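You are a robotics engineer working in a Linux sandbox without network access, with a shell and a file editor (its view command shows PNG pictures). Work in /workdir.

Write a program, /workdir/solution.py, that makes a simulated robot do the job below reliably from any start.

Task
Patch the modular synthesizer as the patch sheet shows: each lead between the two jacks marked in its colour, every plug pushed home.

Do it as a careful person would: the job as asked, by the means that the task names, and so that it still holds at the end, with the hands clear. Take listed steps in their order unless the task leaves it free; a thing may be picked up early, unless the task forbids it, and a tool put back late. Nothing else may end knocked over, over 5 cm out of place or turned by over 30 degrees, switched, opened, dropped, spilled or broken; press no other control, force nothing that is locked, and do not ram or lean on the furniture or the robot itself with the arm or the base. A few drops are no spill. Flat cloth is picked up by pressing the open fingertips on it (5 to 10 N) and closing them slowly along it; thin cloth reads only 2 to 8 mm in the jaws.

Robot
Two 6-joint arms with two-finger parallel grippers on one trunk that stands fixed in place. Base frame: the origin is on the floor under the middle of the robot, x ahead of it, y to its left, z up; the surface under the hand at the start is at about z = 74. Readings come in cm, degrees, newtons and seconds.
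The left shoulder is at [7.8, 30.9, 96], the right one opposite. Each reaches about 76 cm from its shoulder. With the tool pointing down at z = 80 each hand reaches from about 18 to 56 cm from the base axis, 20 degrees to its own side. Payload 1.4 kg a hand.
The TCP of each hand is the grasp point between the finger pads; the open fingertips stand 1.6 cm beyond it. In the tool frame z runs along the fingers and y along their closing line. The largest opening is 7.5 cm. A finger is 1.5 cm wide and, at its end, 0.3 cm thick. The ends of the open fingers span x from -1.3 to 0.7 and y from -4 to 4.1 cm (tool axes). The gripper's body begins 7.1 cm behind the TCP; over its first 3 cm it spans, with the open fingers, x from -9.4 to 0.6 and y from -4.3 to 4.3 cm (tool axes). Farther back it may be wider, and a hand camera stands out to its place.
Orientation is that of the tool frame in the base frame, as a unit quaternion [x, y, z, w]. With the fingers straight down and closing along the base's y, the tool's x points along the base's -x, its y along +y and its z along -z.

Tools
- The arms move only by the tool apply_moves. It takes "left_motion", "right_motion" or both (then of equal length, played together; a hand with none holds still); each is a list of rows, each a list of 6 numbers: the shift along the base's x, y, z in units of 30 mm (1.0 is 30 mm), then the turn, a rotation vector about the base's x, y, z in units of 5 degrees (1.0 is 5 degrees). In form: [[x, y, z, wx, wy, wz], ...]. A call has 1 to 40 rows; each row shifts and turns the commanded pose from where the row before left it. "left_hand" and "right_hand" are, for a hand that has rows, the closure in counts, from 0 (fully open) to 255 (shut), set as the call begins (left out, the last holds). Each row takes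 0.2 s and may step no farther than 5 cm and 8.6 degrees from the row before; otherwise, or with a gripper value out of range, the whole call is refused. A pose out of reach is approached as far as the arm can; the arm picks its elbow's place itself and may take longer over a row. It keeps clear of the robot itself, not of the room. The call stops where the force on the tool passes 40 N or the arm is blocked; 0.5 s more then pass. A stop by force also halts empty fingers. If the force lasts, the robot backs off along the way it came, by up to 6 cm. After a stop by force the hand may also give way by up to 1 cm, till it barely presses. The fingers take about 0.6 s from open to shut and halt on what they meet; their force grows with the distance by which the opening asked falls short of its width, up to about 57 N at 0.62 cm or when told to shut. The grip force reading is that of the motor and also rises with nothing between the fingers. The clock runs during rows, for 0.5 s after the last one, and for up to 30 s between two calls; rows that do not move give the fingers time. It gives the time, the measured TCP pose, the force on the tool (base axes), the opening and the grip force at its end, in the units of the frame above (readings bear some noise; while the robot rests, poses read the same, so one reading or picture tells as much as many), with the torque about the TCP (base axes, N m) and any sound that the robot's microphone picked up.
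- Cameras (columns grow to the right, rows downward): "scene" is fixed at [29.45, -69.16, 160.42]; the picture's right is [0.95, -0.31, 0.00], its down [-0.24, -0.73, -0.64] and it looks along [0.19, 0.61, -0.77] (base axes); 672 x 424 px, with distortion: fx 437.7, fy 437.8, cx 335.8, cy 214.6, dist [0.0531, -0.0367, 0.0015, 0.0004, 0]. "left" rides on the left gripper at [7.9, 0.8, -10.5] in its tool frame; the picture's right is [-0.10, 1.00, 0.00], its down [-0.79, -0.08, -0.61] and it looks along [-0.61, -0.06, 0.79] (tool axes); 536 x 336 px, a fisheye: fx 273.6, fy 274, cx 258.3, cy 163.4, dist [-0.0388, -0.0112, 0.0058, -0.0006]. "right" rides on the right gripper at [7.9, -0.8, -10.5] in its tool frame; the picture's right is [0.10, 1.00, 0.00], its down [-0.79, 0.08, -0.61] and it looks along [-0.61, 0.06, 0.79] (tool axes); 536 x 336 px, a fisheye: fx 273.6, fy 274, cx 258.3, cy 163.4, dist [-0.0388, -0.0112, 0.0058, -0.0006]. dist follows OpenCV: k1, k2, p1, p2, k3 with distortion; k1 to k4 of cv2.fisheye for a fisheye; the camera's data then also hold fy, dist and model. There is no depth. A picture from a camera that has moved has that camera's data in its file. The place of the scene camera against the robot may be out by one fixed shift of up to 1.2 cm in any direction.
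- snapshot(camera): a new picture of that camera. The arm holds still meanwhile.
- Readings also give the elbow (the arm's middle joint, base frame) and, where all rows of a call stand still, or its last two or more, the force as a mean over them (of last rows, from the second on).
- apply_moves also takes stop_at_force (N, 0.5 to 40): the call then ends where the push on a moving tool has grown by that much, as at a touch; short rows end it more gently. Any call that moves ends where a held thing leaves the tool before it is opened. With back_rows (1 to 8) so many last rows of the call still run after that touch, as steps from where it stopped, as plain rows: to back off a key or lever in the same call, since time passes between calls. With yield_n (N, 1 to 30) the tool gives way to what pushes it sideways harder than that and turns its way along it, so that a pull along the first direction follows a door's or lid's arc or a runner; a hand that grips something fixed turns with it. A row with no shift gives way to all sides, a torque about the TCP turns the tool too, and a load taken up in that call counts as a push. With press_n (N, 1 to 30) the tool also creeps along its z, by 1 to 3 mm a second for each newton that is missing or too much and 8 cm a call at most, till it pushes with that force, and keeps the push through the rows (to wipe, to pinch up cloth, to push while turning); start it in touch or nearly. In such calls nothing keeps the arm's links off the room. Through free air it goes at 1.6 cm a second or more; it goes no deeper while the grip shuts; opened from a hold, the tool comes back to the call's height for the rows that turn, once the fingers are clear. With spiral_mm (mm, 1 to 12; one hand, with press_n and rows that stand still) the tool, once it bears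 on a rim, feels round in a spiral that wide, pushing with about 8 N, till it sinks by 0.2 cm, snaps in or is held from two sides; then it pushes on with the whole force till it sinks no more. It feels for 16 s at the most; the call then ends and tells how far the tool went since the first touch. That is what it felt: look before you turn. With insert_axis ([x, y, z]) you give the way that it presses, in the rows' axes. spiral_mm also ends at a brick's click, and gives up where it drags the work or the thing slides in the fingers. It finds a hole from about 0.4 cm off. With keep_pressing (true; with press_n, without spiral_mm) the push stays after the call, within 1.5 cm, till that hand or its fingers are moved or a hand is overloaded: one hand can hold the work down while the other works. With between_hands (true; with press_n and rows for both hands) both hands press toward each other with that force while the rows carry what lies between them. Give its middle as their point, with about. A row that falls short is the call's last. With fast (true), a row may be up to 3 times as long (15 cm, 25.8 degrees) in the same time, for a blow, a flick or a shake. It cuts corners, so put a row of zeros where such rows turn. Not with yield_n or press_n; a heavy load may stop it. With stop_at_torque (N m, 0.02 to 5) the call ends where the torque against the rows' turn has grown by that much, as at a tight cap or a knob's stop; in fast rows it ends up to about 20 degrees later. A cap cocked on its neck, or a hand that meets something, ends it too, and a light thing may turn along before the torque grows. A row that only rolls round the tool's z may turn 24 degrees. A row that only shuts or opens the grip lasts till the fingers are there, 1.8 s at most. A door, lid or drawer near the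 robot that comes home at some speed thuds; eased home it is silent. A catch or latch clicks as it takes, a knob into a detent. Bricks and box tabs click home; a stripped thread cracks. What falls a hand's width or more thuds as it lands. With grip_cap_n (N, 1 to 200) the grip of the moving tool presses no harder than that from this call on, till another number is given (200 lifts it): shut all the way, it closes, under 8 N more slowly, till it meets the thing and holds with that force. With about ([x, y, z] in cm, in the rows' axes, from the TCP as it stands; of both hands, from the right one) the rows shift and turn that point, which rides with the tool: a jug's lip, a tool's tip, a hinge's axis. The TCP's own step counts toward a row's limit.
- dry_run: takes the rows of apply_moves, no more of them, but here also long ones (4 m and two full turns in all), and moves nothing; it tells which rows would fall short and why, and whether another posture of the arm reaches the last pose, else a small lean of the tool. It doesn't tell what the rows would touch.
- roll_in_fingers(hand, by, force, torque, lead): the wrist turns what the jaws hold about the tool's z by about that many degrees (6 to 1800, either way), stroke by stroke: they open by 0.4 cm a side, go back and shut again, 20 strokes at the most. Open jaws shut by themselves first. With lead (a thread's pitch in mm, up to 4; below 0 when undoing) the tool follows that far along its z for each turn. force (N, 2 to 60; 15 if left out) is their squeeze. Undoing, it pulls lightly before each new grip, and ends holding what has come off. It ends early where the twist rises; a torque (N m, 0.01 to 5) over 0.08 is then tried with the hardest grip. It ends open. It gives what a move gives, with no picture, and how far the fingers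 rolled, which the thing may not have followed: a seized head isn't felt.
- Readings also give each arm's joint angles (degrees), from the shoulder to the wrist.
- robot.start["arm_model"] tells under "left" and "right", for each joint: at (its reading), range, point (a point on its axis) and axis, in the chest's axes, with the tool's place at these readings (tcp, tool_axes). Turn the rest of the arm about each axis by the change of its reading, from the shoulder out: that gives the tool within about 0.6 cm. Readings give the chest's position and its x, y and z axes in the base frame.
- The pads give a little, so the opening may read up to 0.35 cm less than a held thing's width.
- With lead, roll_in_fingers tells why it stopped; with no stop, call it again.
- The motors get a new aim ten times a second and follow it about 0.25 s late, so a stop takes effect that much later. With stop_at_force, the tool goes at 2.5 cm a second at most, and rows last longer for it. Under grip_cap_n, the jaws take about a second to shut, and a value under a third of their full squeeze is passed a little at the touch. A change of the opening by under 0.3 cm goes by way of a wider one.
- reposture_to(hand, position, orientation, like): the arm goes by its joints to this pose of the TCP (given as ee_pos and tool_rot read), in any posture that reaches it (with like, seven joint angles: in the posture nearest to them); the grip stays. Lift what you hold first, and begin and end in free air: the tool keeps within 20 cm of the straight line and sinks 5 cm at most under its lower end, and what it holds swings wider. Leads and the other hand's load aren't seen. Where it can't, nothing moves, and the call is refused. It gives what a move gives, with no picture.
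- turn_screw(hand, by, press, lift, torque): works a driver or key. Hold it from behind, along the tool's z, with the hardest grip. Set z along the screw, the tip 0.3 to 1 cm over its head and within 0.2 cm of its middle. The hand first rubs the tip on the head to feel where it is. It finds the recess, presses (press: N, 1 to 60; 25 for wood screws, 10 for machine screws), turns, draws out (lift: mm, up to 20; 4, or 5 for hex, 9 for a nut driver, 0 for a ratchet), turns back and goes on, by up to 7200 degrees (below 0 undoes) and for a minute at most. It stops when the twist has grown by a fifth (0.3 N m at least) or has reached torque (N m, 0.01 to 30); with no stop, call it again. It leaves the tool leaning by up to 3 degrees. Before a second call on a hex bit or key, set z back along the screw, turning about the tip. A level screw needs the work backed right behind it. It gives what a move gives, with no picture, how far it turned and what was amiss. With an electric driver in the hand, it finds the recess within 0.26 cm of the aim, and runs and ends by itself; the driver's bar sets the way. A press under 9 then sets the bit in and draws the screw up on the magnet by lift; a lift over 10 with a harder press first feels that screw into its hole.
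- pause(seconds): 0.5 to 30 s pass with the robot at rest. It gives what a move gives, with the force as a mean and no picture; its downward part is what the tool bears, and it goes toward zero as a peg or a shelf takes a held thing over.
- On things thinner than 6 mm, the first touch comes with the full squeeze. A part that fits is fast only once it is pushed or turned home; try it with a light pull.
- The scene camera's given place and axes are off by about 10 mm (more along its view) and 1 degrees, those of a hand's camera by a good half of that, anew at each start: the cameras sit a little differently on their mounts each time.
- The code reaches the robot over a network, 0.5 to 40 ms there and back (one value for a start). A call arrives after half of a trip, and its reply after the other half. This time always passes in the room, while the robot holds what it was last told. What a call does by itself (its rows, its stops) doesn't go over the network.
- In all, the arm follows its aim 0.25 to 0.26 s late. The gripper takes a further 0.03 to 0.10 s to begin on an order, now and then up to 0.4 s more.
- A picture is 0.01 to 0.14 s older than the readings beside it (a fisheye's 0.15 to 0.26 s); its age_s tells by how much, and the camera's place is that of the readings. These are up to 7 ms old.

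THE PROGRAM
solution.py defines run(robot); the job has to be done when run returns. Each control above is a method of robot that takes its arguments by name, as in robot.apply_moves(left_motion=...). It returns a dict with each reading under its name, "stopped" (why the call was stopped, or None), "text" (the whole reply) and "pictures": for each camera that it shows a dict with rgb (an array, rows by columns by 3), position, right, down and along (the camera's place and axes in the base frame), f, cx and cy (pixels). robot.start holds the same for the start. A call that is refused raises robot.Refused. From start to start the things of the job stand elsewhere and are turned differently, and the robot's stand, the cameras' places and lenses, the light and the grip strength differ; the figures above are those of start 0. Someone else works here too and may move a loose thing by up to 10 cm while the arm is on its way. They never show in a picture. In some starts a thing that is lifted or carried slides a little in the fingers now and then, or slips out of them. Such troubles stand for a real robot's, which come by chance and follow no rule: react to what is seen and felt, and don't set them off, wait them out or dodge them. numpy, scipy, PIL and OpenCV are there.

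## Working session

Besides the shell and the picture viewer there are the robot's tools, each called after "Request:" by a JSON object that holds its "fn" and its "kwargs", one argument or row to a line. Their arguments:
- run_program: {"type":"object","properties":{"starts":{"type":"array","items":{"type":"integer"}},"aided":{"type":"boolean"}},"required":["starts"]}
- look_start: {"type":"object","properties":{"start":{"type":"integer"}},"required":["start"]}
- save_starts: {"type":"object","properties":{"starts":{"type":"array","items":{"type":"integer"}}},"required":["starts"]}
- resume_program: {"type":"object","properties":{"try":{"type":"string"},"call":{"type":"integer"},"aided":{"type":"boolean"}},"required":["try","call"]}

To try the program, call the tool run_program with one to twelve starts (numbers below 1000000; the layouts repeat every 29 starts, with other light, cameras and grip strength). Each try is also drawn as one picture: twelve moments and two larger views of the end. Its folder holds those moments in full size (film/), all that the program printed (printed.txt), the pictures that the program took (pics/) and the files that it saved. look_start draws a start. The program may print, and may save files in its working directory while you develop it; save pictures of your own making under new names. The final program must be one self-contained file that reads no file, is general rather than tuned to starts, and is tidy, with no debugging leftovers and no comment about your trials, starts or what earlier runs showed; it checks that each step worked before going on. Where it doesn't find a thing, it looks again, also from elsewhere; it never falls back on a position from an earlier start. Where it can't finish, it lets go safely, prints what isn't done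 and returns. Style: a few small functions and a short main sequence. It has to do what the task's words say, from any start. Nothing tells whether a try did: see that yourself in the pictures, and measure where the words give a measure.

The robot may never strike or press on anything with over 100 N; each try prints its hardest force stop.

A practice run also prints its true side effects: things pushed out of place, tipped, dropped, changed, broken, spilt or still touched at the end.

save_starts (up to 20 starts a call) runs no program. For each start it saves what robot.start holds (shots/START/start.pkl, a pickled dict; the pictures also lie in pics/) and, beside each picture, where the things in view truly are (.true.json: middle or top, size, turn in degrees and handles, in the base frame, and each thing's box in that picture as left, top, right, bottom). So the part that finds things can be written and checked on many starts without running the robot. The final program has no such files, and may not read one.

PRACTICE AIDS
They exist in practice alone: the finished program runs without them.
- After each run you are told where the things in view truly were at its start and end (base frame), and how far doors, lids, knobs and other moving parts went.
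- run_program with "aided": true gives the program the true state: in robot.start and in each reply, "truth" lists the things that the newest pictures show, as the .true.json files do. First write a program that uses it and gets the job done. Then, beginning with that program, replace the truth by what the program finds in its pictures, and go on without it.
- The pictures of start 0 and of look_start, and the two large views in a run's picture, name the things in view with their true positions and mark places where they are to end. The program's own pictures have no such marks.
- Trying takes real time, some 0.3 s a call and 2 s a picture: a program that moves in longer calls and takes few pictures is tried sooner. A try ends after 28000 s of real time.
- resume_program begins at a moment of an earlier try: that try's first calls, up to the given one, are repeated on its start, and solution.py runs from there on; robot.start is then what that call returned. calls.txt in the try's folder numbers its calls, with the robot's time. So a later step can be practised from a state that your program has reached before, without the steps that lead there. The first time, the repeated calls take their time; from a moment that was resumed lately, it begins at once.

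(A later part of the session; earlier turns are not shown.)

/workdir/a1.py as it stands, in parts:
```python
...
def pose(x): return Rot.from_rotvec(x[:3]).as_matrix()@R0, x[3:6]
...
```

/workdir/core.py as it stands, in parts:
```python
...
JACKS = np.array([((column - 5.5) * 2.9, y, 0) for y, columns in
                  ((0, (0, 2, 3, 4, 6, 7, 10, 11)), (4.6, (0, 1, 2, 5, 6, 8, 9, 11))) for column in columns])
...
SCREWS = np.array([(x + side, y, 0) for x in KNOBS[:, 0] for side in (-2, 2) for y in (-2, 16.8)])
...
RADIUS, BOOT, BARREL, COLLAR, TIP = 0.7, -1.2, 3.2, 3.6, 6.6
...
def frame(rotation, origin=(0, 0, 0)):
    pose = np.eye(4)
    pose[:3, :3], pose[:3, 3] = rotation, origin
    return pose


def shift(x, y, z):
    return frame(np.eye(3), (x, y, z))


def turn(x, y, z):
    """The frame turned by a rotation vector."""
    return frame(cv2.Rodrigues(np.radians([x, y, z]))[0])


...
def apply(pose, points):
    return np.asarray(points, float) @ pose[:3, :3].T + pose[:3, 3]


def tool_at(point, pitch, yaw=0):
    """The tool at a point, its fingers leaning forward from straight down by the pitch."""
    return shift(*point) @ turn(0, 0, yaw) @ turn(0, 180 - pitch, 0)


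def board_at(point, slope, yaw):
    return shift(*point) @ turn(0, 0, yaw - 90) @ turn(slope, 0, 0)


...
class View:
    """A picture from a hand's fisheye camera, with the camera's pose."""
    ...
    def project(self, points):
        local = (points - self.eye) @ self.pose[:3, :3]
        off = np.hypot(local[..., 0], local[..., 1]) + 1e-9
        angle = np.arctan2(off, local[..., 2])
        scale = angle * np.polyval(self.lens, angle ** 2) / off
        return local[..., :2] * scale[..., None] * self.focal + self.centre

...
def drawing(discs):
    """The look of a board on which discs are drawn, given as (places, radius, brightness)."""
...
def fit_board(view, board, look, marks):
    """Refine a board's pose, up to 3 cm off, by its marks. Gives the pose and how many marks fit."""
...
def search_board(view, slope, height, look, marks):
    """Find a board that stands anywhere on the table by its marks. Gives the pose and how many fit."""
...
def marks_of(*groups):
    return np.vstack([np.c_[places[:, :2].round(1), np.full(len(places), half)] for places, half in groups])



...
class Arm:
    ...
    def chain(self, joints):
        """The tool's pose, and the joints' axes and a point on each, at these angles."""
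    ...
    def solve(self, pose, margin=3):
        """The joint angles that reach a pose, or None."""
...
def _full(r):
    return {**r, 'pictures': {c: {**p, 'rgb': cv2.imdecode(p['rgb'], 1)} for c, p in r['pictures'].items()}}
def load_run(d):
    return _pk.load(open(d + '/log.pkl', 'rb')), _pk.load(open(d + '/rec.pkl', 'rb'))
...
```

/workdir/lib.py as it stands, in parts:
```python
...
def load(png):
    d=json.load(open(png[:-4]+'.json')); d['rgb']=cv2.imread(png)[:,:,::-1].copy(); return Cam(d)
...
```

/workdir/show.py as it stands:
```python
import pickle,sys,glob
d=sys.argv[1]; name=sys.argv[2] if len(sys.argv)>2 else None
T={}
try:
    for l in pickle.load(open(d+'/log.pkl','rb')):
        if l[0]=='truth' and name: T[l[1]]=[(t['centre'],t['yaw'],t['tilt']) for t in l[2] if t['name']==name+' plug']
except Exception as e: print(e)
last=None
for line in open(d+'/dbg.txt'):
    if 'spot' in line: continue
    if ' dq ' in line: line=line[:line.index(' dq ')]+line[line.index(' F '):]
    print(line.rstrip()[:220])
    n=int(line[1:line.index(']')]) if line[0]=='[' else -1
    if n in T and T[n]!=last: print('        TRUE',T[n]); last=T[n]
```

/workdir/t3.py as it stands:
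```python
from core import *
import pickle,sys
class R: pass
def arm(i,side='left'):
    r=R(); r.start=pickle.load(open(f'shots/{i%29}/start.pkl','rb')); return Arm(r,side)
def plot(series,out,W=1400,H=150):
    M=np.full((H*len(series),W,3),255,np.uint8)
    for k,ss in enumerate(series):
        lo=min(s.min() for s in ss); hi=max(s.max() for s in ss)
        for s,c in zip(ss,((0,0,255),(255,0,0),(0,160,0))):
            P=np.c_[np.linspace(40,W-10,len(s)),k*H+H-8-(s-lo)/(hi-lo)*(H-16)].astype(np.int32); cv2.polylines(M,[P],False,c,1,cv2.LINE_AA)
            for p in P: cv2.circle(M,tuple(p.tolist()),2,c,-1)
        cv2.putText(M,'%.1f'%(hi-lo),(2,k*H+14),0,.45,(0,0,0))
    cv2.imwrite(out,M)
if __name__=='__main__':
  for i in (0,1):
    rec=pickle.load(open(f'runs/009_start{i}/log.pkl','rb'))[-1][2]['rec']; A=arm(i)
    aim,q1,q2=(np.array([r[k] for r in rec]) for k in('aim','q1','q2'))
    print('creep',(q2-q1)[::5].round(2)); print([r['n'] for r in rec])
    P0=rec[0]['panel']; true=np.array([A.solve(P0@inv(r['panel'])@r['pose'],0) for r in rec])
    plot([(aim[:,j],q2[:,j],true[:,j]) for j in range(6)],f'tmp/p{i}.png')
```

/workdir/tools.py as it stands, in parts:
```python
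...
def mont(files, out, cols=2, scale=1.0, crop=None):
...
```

Request:
{"fn": "resume_program", "kwargs": {
  "try": "runs/012_start0",
  "call": 49,
  "aided": true
}}

```text
start 0: the program ran to its end; ended at 89 s after 24 calls; force stops 0; side effects: sy yellow b is still touched; picture: runs/014_start0/film.png
truly, at the start (base frame, cm): red patch lead middle [36.5, 34.0, 75.2]; red plug middle [51.1, 36.1, 75.6], turned -90.0 degrees; red plug middle [51.1, 31.9, 75.6], turned -90.0 degrees; blue patch lead middle [34.8, -25.9, 75.2]; blue plug middle [49.3, -23.3, 75.6], turned -88.0 degrees; blue plug middle [49.5, -27.5, 75.6], turned -88.0 degrees; yellow patch lead middle [36.5, 25.6, 75.2]; yellow plug middle [51.1, 27.7, 75.6], turned -90.0 degrees; green patch lead middle [36.5, 42.4, 75.2]; green plug middle [51.1, 44.5, 75.6], turned -90.0 degrees; green plug middle [51.1, 40.3, 75.6], turned -90.0 degrees; purple patch lead middle [35.5, -42.7, 75.2]; purple plug middle [50.0, -40.0, 75.6], turned -88.0 degrees; purple plug middle [50.1, -44.2, 75.6], turned -88.0 degrees; orange patch lead middle [35.1, -34.3, 75.2]; orange plug middle [49.6, -31.7, 75.6], turned -88.0 degrees
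truly, at the end (base frame, cm): red patch lead middle [36.5, 34.0, 75.2]; red plug middle [51.1, 36.1, 75.6], turned -90.0 degrees; red plug middle [51.1, 32.0, 75.6], turned -89.0 degrees; blue patch lead middle [34.8, -25.9, 75.2]; blue plug middle [49.3, -23.3, 75.6], turned -88.0 degrees; blue plug middle [49.5, -27.5, 75.6], turned -88.0 degrees; yellow patch lead middle [31.0, 14.6, 78.4]; yellow plug middle [45.0, 25.4, 75.6], turned -62.0 degrees; yellow plug middle [41.0, 8.0, 80.7], turned -91.0 degrees; green patch lead middle [36.5, 42.4, 75.2]; green plug middle [51.1, 44.5, 75.6], turned -90.0 degrees; green plug middle [51.1, 40.3, 75.6], turned -90.0 degrees; purple patch lead middle [35.5, -42.7, 75.2]; purple plug middle [50.0, -40.0, 75.6], turned -88.0 degrees; purple plug middle [50.1, -44.2, 75.6], turned -88.0 degrees; orange patch lead middle [35.1, -34.3, 75.2]
real time 132 s, cpu 6 s
```

```bash
cd /workdir; d=$(ls -d runs/*_start0 | tail -1); echo $d; python3 show.py $d yellow | tail -19; cat > t5.py <<EOF
from t3 import *
log,rec=load_run('$d'); A=arm(0)
np.set_printoptions(precision=2,suppress=True,linewidth=200)
X=[];Y=[]
for l in log:
    if l[0]=='id':
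        r=rec[l[1]][2]; X.append(np.r_[l[2]['aim']-l[2]['q'],1]); Y.append(np.r_[r['left_mean force'],r['left_moment']]); q=l[2]['q']; print(X[-1],Y[-1],q)
X,Y=np.array(X),np.array(Y); B=np.linalg.lstsq(X,Y,rcond=None)[0]; print(B)
T,ax,pt=A.chain(q); J=np.c_[np.cross(ax,(T[:3,3]-pt)/100),ax]
print(-np.linalg.inv(J).T*np.radians(1)*np.array([80,80,80,10,10,10])[:,None])
print(-np.linalg.pinv(J[:,:3]).T*np.radians(1)*np.array([80,80,80,10,10,10])[:,None])
EOF
python3 t5.py
```

```text
runs/014_start0
[61] id 5 [-1.04  1.3   0.5  -2.59  3.63  0.98] [-3.9  0.2  5. ]
        TRUE [([44.9, 25.5, 75.6], -64.0, 90), ([40.2, 8.0, 81.7], -91.0, 37)]
[62] force 28 [-3.62  6.51 -0.02 -4.07  1.82 -0.05] [-1.99  2.96  0.48 -8.22  7.98 -0.91]
        TRUE [([44.9, 25.5, 75.6], -64.0, 90), ([40.2, 8.1, 81.7], -91.0, 37)]
[63] push 27 tip [ 2.03  0.3  -0.38] rear [ 2.03  0.23 -0.31] [-0.4   0.61  0.58] F [-11.7   0.   10.2] [39.39  7.89 83.84]
[64] force 34 [-4.38  7.89 -0.05 -4.95  2.2  -0.06] [ -2.44   3.85   0.47 -10.05   9.71  -0.65]
        TRUE [([44.9, 25.5, 75.6], -64.0, 90), ([40.3, 8.1, 81.6], -91.0, 37)]
[65] push 27 tip [ 2.13  0.3  -0.37] rear [ 2.13  0.25 -0.31] [-0.21  0.56  0.44] F [-13.   -0.8  13.1] [39.49  7.93 83.73]
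[66] force 40 [-5.18  9.27 -0.06 -5.82  2.6  -0.08] [ -2.91   4.64   0.46 -11.75  11.43  -0.7 ]
        TRUE [([44.9, 25.5, 75.6], -64.0, 90), ([40.4, 8.1, 81.5], -91.0, 37)]
[67] push 27 tip [ 2.23  0.3  -0.37] rear [ 2.23  0.25 -0.31] [-0.25  0.52  0.45] F [-13.7  -0.7  17.4] [39.57  8.   83.6 ]
[68] force 46 [-6.01 10.65 -0.07 -6.69  3.02 -0.09] [ -3.2    4.43   0.95 -12.94  13.41  -0.76]
        TRUE [([45.0, 25.4, 75.6], -62.0, 90), ([40.8, 8.0, 80.9], -91.0, 37)]
[69] push 26 tip [ 2.99  0.3  -0.34] rear [ 2.99  0.24 -0.3 ] [-0.5   0.38  0.54] F [-16.3  -0.7  17.2] [40.06  7.99 82.96]
[70]   !! apply_moves None ['heard: snap']
        TRUE [([45.0, 25.4, 75.6], -62.0, 90), ([41.0, 8.0, 80.7], -91.0, 37)]
[70] force 52 [-6.82 12.01 -0.11 -7.57  3.42 -0.11] [ -3.59   5.1    0.92 -14.46  15.15  -0.81]
[71] push 26 tip [ 3.25  0.31 -0.33] rear [ 3.25  0.24 -0.29] [-0.61  0.27  0.56] F [-15.3  -4.7  19.8] [40.25  8.04 82.73]
[73] push 26 tip [ 3.25  0.31 -0.32] rear [ 3.25  0.24 -0.28] [-0.64  0.38  0.53] F [-3.5  2.8  0.4] [39.94  7.67 83.03]
[-1.74  1.5   0.2  -2.39  4.03 -0.12  1.  ] [-7.14 -0.92  4.55 -0.02  0.05 -0.09] [31.8 36.4 88.  49.8 93.2 29.4]
[-0.34  1.4   0.3  -2.39  3.33 -0.12  1.  ] [-3.81  1.55  4.53 -0.09  0.22 -0.09] [32.4 36.5 87.9 49.8 93.9 29.4]
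[-1.24  0.5   0.3  -2.49  3.33 -0.12  1.  ] [-6.44  0.56  1.52 -0.03  0.12 -0.12] [32.3 36.4 87.9 49.9 93.9 29.4]
[-1.24  2.4   0.3  -2.39  3.33 -0.12  1.  ] [-5.95  0.34  6.57 -0.04  0.02 -0.12] [32.3 36.5 87.9 49.8 93.9 29.4]
[-1.24  1.3  -0.5  -2.59  3.33 -0.12  1.  ] [-7.83  1.36  2.94 -0.08  0.11 -0.09] [32.3 36.6 87.7 50.  93.9 29.4]
[-1.24  1.3   1.5  -2.59  3.33 -0.12  1.  ] [-0.38 -3.33  6.65  0.    0.12 -0.17] [32.3 36.6 87.7 50.  93.9 29.4]
[-1.14  1.3   0.5  -4.49  3.33 -0.12  1.  ] [-3.06 -2.19  5.96  0.07  0.13 -0.08] [32.2 36.6 87.7 49.9 93.9 29.4]
[-1.14  1.3   0.5  -0.69  3.43 -0.12  1.  ] [-3.79 -2.03  4.18 -0.07 -0.01 -0.12] [32.2 36.6 87.7 50.1 93.8 29.4]
[-1.04  1.3   0.5  -2.59  1.33 -0.12  1.  ] [-2.56 -1.13  5.29  0.04  0.03 -0.05] [32.1 36.6 87.7 50.  93.4 29.4]
[-1.04  1.3   0.5  -2.69  6.03 -0.12  1.  ] [-4.01 -1.32  4.31 -0.27  0.21 -0.11] [32.1 36.6 87.7 50.1 93.7 29.4]
[-1.04  1.3   0.5  -2.59  3.73 -1.42  1.  ] [-2.24 -2.9   5.17  0.04  0.09  0.07] [32.1 36.6 87.7 50.  93.5 28.2]
[-1.04  1.3   0.5  -2.59  3.63  0.98  1.  ] [-4.8   0.08  4.13 -0.17  0.04 -0.17] [32.1 36.6 87.7 50.  93.6 30.8]
[[ 2.22  1.62  0.07 -0.09  0.13  0.02]
 [ 0.01  0.13  2.6   0.   -0.04 -0.  ]
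 [ 4.06 -2.67  1.95  0.03 -0.   -0.04]
 [-0.26  0.12 -0.48 -0.03 -0.04 -0.01]
 [-0.27 -0.08 -0.2  -0.07  0.04 -0.01]
 [-1.1   1.27 -0.44 -0.09 -0.02 -0.1 ]
 [-3.43  2.68 -0.21 -0.02  0.08 -0.07]]
[[ 1.76  2.81  0.   -0.48  0.3   0.07]
 [-4.34  2.79  1.93 -0.67 -1.1   0.04]
 [ 7.22 -4.65  2.69  1.13  1.72 -0.06]
 [-0.35  0.25 -0.58 -0.15 -0.22 -0.01]
 [ 0.02  0.03  0.   -0.15  0.1  -0.02]
 [ 0.22  0.35  0.   -0.04  0.03 -0.17]]
[[ 1.58  2.49  0.03]
 [-1.07  0.75  3.51]
 [ 2.01 -1.32  0.15]
 [ 0.32 -0.21 -0.24]
 [-0.09 -0.13  0.01]
 [-0.01  0.05  0.02]]
```

```bash
cd /workdir
cat > t6.py <<'EOF'
from t3 import *
import json,glob
def grasp_pose(pitch, along=0.0, below=0.6):
    t = np.radians(pitch)
    return tool_at((along, 0, 1.6 * np.cos(t) + 0.7 * np.sin(t) - below), pitch)
A=arm(0,'left')
def plugged(x,y,z,yaw,depth): return board_at((x,y,z),35,yaw)@ turn(0, 0, 90) @ turn(0, 90, 0) @ shift(depth - TIP, 0, 0)
print('insertion: min y for left arm')
for x in (32,38,44,50):
  for yaw in (-8,8):
    out=[]
    for roll in (-40,-20,0,20,40):
        ymin=None
        for y in range(20,-40,-2):
            if all(A.solve(plugged(x,y,82.6,yaw,d)@turn(roll,0,0)@grasp_pose(p)) is not None for d,p in((-5,45),(1,45),(3,70))): ymin=y
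            else: break
        out.append(ymin)
    print(x,yaw,out)
print('grasp y range, rear x')
for x in (38,44,50,56):
  for yaw in (-60,-30,0,30,60,80):
    ok=[y for y in range(-40,80,2) if all(A.solve(shift(x,y,75.6+h)@turn(0,0,yaw)@grasp_pose(47)) is not None for h in(0,5))]
    print(x,yaw,ok[:1],ok[-1:],len(ok))
for i in range(29):
    P={}
    for f in glob.glob(f'shots/{i}/pics/*.true.json'):
        for t in json.load(open(f))['things']:
            if t['name'].endswith('plug'): P.setdefault(t['name'][:-5],set()).add(tuple(t['centre'][:2]))
    print(i,{k:sorted(P[k],key=lambda p:p[1])[0] for k in ('green','yellow','blue','purple') if k in P})
EOF
python3 t6.py
```

```text
insertion: min y for left arm
32 -8 [-26, -16, -4, 6, 10]
32 8 [-26, -18, -6, 8, 16]
38 -8 [-20, -10, 2, 10, 14]
38 8 [-22, -14, 0, 14, 20]
44 -8 [-14, -2, 14, 18, 16]
44 8 [-18, -6, 10, None, None]
50 -8 [-2, None, None, None, None]
50 8 [-10, 6, None, None, None]
grasp y range, rear x
38 -60 [-28] [52] 41
38 -30 [-26] [72] 50
38 0 [-20] [78] 50
38 30 [-12] [78] 46
38 60 [8] [78] 36
38 80 [24] [78] 28
44 -60 [-26] [56] 42
44 -30 [-24] [68] 47
44 0 [-18] [78] 49
44 30 [-8] [78] 44
44 60 [4] [78] 38
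44 80 [20] [78] 30
50 -60 [-20] [54] 38
50 -30 [-20] [66] 44
50 0 [-14] [74] 45
50 30 [-6] [78] 43
50 60 [6] [78] 37
50 80 [18] [78] 31
56 -60 [-14] [48] 32
56 -30 [-14] [60] 38
56 0 [-10] [70] 41
56 30 [0] [74] 38
56 60 [12] [74] 32
56 80 [24] [70] 24
0 {'green': (51.1, 40.3), 'yellow': (51.1, 27.7), 'blue': (49.5, -27.5), 'purple': (50.1, -44.2)}
1 {'green': (51.8, 60.3), 'yellow': (50.8, 43.6), 'blue': (52.9, -7.8), 'purple': (52.6, -24.6)}
2 {'green': (42.6, 55.3), 'yellow': (43.2, 38.5), 'blue': (41.5, -13.5), 'purple': (43.2, -30.2)}
3 {'green': (41.1, 65.3), 'yellow': (41.1, 48.5), 'blue': (42.6, -3.7), 'purple': (45.6, -20.2)}
4 {'green': (51.1, 50.3), 'yellow': (51.1, 33.5), 'blue': (54.7, -17.3), 'purple': (54.9, -34.1)}
5 {'green': (45.2, 55.2), 'yellow': (45.2, 38.4), 'blue': (47.9, -12.8), 'purple': (48.5, -29.5)}
6 {'green': (41.1, 65.3), 'yellow': (41.1, 48.5), 'blue': (44.2, -3.6), 'purple': (44.4, -20.4)}
7 {'green': (51.1, 60.3), 'yellow': (51.1, 43.5), 'blue': (50.2, -7.8), 'purple': (50.1, -24.6)}
8 {'green': (46.1, 60.3), 'yellow': (46.1, 43.5), 'blue': (45.6, -8.5), 'purple': (45.1, -25.3)}
9 {'green': (50.1, 55.3), 'yellow': (50.3, 38.5), 'blue': (51.2, -14.1), 'purple': (50.7, -30.8)}
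10 {'green': (54.7, 34.6), 'yellow': (55.0, 17.8), 'blue': (58.0, -33.4), 'purple': (58.6, -50.2)}
11 {'green': (46.1, 45.3), 'yellow': (46.1, 28.5), 'blue': (45.2, -23.3), 'purple': (46.5, -40.0)}
12 {'green': (51.1, 60.3), 'yellow': (51.1, 43.5), 'blue': (50.1, -8.0), 'purple': (49.8, -24.8)}
13 {'green': (46.9, 65.3), 'yellow': (46.7, 48.5), 'blue': (45.4, -4.0), 'purple': (43.7, -20.7)}
14 {'green': (46.1, 45.3), 'yellow': (46.1, 28.5), 'blue': (46.3, -21.8), 'purple': (48.0, -38.5)}
15 {'green': (46.1, 45.3), 'yellow': (46.1, 28.5), 'blue': (48.9, -21.9), 'purple': (48.6, -38.7)}
16 {'green': (51.1, 60.3), 'yellow': (51.1, 43.5), 'blue': (49.9, -8.1), 'purple': (51.4, -24.8)}
17 {'green': (52.3, 55.3), 'yellow': (52.4, 38.4), 'blue': (49.3, -12.7), 'purple': (49.5, -29.5)}
18 {'green': (46.1, 55.3), 'yellow': (46.1, 38.5), 'blue': (47.9, -13.8), 'purple': (48.3, -30.6)}
19 {'green': (47.0, 45.3), 'yellow': (46.4, 28.5), 'blue': (48.4, -22.8), 'purple': (49.2, -39.6)}
20 {'green': (51.5, 60.3), 'yellow': (51.5, 43.4), 'blue': (51.1, -7.7), 'purple': (51.1, -24.5)}
21 {'green': (45.8, 54.5), 'yellow': (46.0, 37.7), 'blue': (47.8, -14.0), 'purple': (47.4, -30.8)}
22 {'green': (46.1, 65.3), 'yellow': (46.1, 48.5), 'blue': (48.8, -2.7), 'purple': (48.3, -19.5)}
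23 {'green': (46.7, 65.3), 'yellow': (46.6, 48.5), 'blue': (46.1, -2.7), 'purple': (46.1, -19.5)}
24 {'green': (46.1, 55.3), 'yellow': (46.1, 38.5), 'blue': (45.7, -12.9), 'purple': (46.4, -29.6)}
25 {'green': (51.1, 50.3), 'yellow': (51.1, 33.5), 'blue': (51.1, -17.7), 'purple': (51.1, -34.5)}
26 {'green': (51.1, 50.3), 'yellow': (51.1, 33.5), 'blue': (50.7, -18.6), 'purple': (51.4, -35.4)}
27 {'green': (46.1, 65.3), 'yellow': (46.1, 48.5), 'blue': (45.5, -4.0), 'purple': (45.4, -20.8)}
28 {'green': (47.1, 65.3), 'yellow': (45.8, 48.5), 'blue': (47.8, -3.4), 'purple': (46.7, -20.2)}
```

```bash
cd /workdir; cat > t7.py <<'EOF'
from core import *
from tools import *
log,rec=load_run('runs/012_start0')
look=drawing([(JACKS,.85,1),(JACKS,.4,-.2),(SCREWS,.22,1)]); marks=marks_of((JACKS,1.1),(SCREWS,.5))
mount=[l for l in log if l[0]=='rough'][0][2]['mount']
ims=[]; panel=None
for n in (2,6,56):
    if rec[n][0]!='snapshot': print(n,'no'); continue
    r=rec[n-1][2]; pose=frame(Rotation.from_quat(r['left_tool_rot']).as_matrix(),r['left_ee_pos'])
    v=View(_full(rec[n][2])['pictures']['left'] if 0 else __import__('core')._full(rec[n][2])['pictures']['left'],pose@mount)
    panel,k=search_board(v,35,80,look,marks) if panel is None else fit_board(v,panel,look,marks); print(k)
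    level=panel@inv(board_at((0,0,80),35,0))
    im=cv2.resize(v.rgb[:,:,::-1].astype(np.uint8),None,fx=2.4,fy=2.4,interpolation=cv2.INTER_CUBIC)
    def line(a,b,c=(0,255,0)):
        P=(v.project(apply(level,np.linspace(a,b,20)))+.5)*2.4-.5; cv2.polylines(im,[P.round().astype(np.int32)],False,c,1,cv2.LINE_AA)
    B=board_at((0,0,80),35,0)
    for s in (-1,1):
        f=apply(B,(s*18.8,-3,.3)); t=apply(B,(s*18.8,17.8,.3))
        line(f,t); line(f,f*(1,1,0)+(0,0,74)); line(t,t*(1,1,0)+(0,0,74)); line(f*(1,1,0)+(0,0,74),t*(1,1,0)+(0,0,74))
    ims.append(im[:560])
mont(ims,'tmp/m.png',1)
EOF
python3 t7.py
```

```text
34
25
31
```

View /workdir/tmp/m.png

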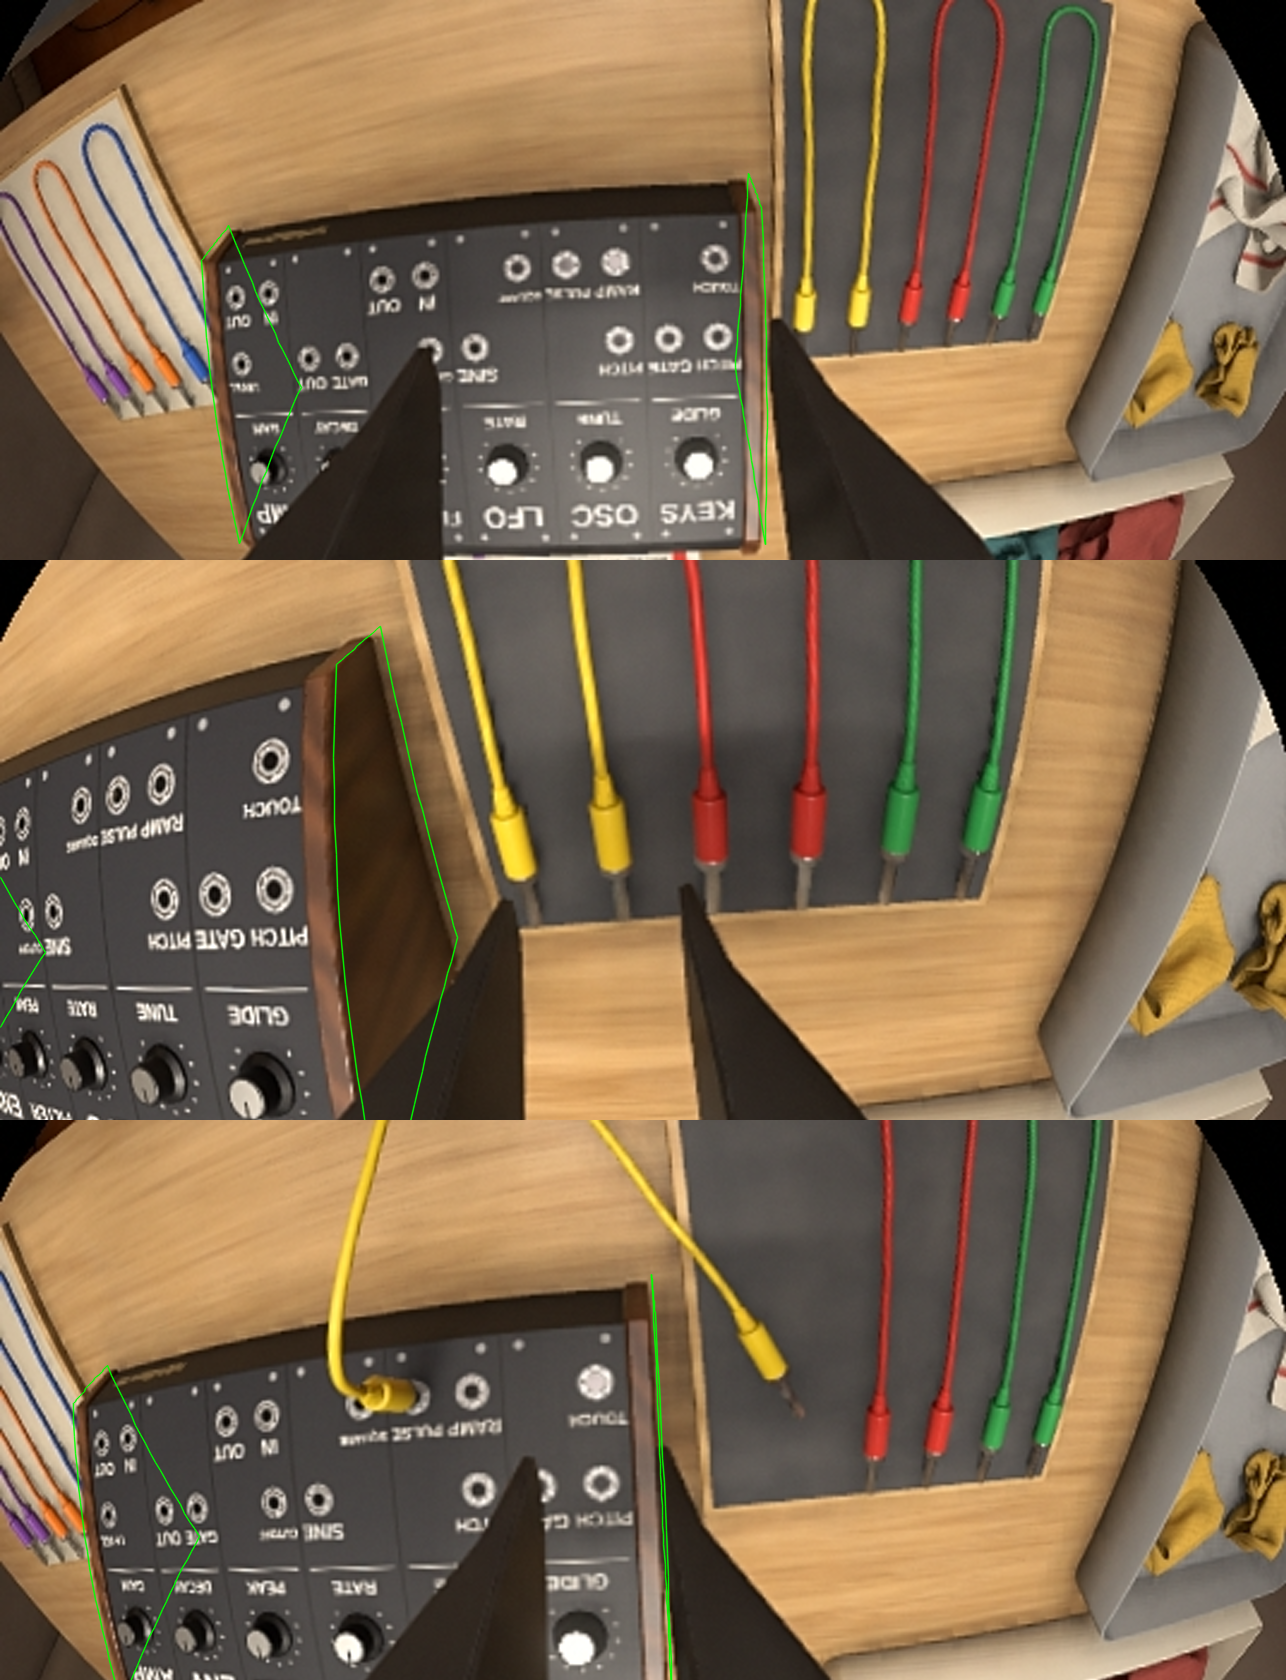

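```bash
cd /workdir; ls; cat build.py; cat src/1_geometry.py
```

```text
__pycache__
a1.py
a10.py
a11.py
a2.py
a3.py
a4.py
a5.py
a6.py
a7.py
a8.py
a9.py
build.py
core.py
dev.py
lib.py
pics
runs
shots
show.py
solution.py
src
start0
t1.py
t2.py
t3.py
t4.py
t5.py
t6.py
t7.py
tmp
tools.py
x1.py
x2.py
x3.py
"""build.py [dev|final|extra.py] [run_dir call]"""
import glob,sys
src=''.join(open(f).read() for f in sorted(glob.glob('/workdir/src/[0-9]*.py')))
mode=sys.argv[1] if len(sys.argv)>1 else 'dev'
dbg=open('/workdir/src/dbg.py').read()
open('/workdir/core.py','w').write(src+dbg)
if len(sys.argv)>2: dbg=dbg.replace("REPLAY = eval(_os.environ.get('REPLAY', 'None'))","REPLAY = ('/workdir/%s', %s)"%(sys.argv[2],sys.argv[3]))
if mode=='final': open('/workdir/solution.py','w').write(''.join(l for l in src.splitlines(True) if not l.rstrip().endswith('#DBG')).rstrip()+'\n')
elif mode=='dev': open('/workdir/solution.py','w').write(src+dbg)
else: open('/workdir/solution.py','w').write(src+open(mode).read()+dbg)
"""Patch a modular synthesizer as its patch sheet shows. Lengths are in cm, angles in degrees.

Poses are 4 x 4 frames. A board (the panel or the sheet) has x along its rows of jacks, y up its
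slope and z out of its face. A plug has its origin in the middle of the barrel's rear face, x toward
the tip and z toward the hand.
"""
import cv2
import numpy as np
from numpy.linalg import inv, norm
from scipy.ndimage import map_coordinates
from scipy.optimize import least_squares
from scipy.spatial.transform import Rotation

# The instrument
JACKS = np.array([((column - 5.5) * 2.9, y, 0) for y, columns in
                  ((0, (0, 2, 3, 4, 6, 7, 10, 11)), (4.6, (0, 1, 2, 5, 6, 8, 9, 11))) for column in columns])
KNOBS = np.array([((module - 2.5) * 5.8, 11.9, 0) for module in range(6)])
SCREWS = np.array([(x + side, y, 0) for x in KNOBS[:, 0] for side in (-2, 2) for y in (-2, 16.8)])
LABELS = np.vstack([JACKS + (0, 1.7, 0), KNOBS + (0, -2.9, 0), KNOBS + (-1, 3.5, 0), KNOBS + (1, 3.5, 0)])
PANEL_SLOPE, PANEL_HEIGHT, KNOB_HEIGHT = 35, 80.0, 1.6
SHEET_SLOPE, SHEET_HEIGHT, SHEET_SCALE = 60, 83.5, np.array([1.12, 0.97, 1])
TABLE, MAT = 74.0, 74.9

# The leads: a plug's radius, and how far its boot, coloured barrel, collar and tip reach along it
RADIUS, BOOT, BARREL, COLLAR, TIP = 0.7, -1.2, 3.2, 3.6, 6.6
HUES = {"red": (3, 11), "orange": (26, 11), "yellow": (54, 13),
        "green": (122, 32), "blue": (221, 22), "purple": (288, 28)}

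# The arms: which readings are real joints, and the angle by which friction makes each trail its aim
JOINTS = [0, 1, 3, 4, 5, 6]
DRAG = np.array([0.3, 1.3, 1.3, 0.85, 0.6, 0.7])


class Trouble(Exception):
    """A step did not work."""


# ---------------------------------------------------------------- frames

def frame(rotation, origin=(0, 0, 0)):
    pose = np.eye(4)
    pose[:3, :3], pose[:3, 3] = rotation, origin
    return pose


def shift(x, y, z):
    return frame(np.eye(3), (x, y, z))


def turn(x, y, z):
    """The frame turned by a rotation vector."""
    return frame(cv2.Rodrigues(np.radians([x, y, z]))[0])


def rotation_vector(pose):
    return Rotation.from_matrix(pose[:3, :3]).as_rotvec(degrees=True)


def apply(pose, points):
    return np.asarray(points, float) @ pose[:3, :3].T + pose[:3, 3]


def tool_at(point, pitch, yaw=0):
    """The tool at a point, its fingers leaning forward from straight down by the pitch."""
    return shift(*point) @ turn(0, 0, yaw) @ turn(0, 180 - pitch, 0)


def board_at(point, slope, yaw):
    return shift(*point) @ turn(0, 0, yaw - 90) @ turn(slope, 0, 0)


def heading(direction):
    return np.degrees(np.arctan2(direction[1], direction[0]))


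def ramp(value, start, end):
    return np.clip((value - start) / (end - start), 0, 1)
```

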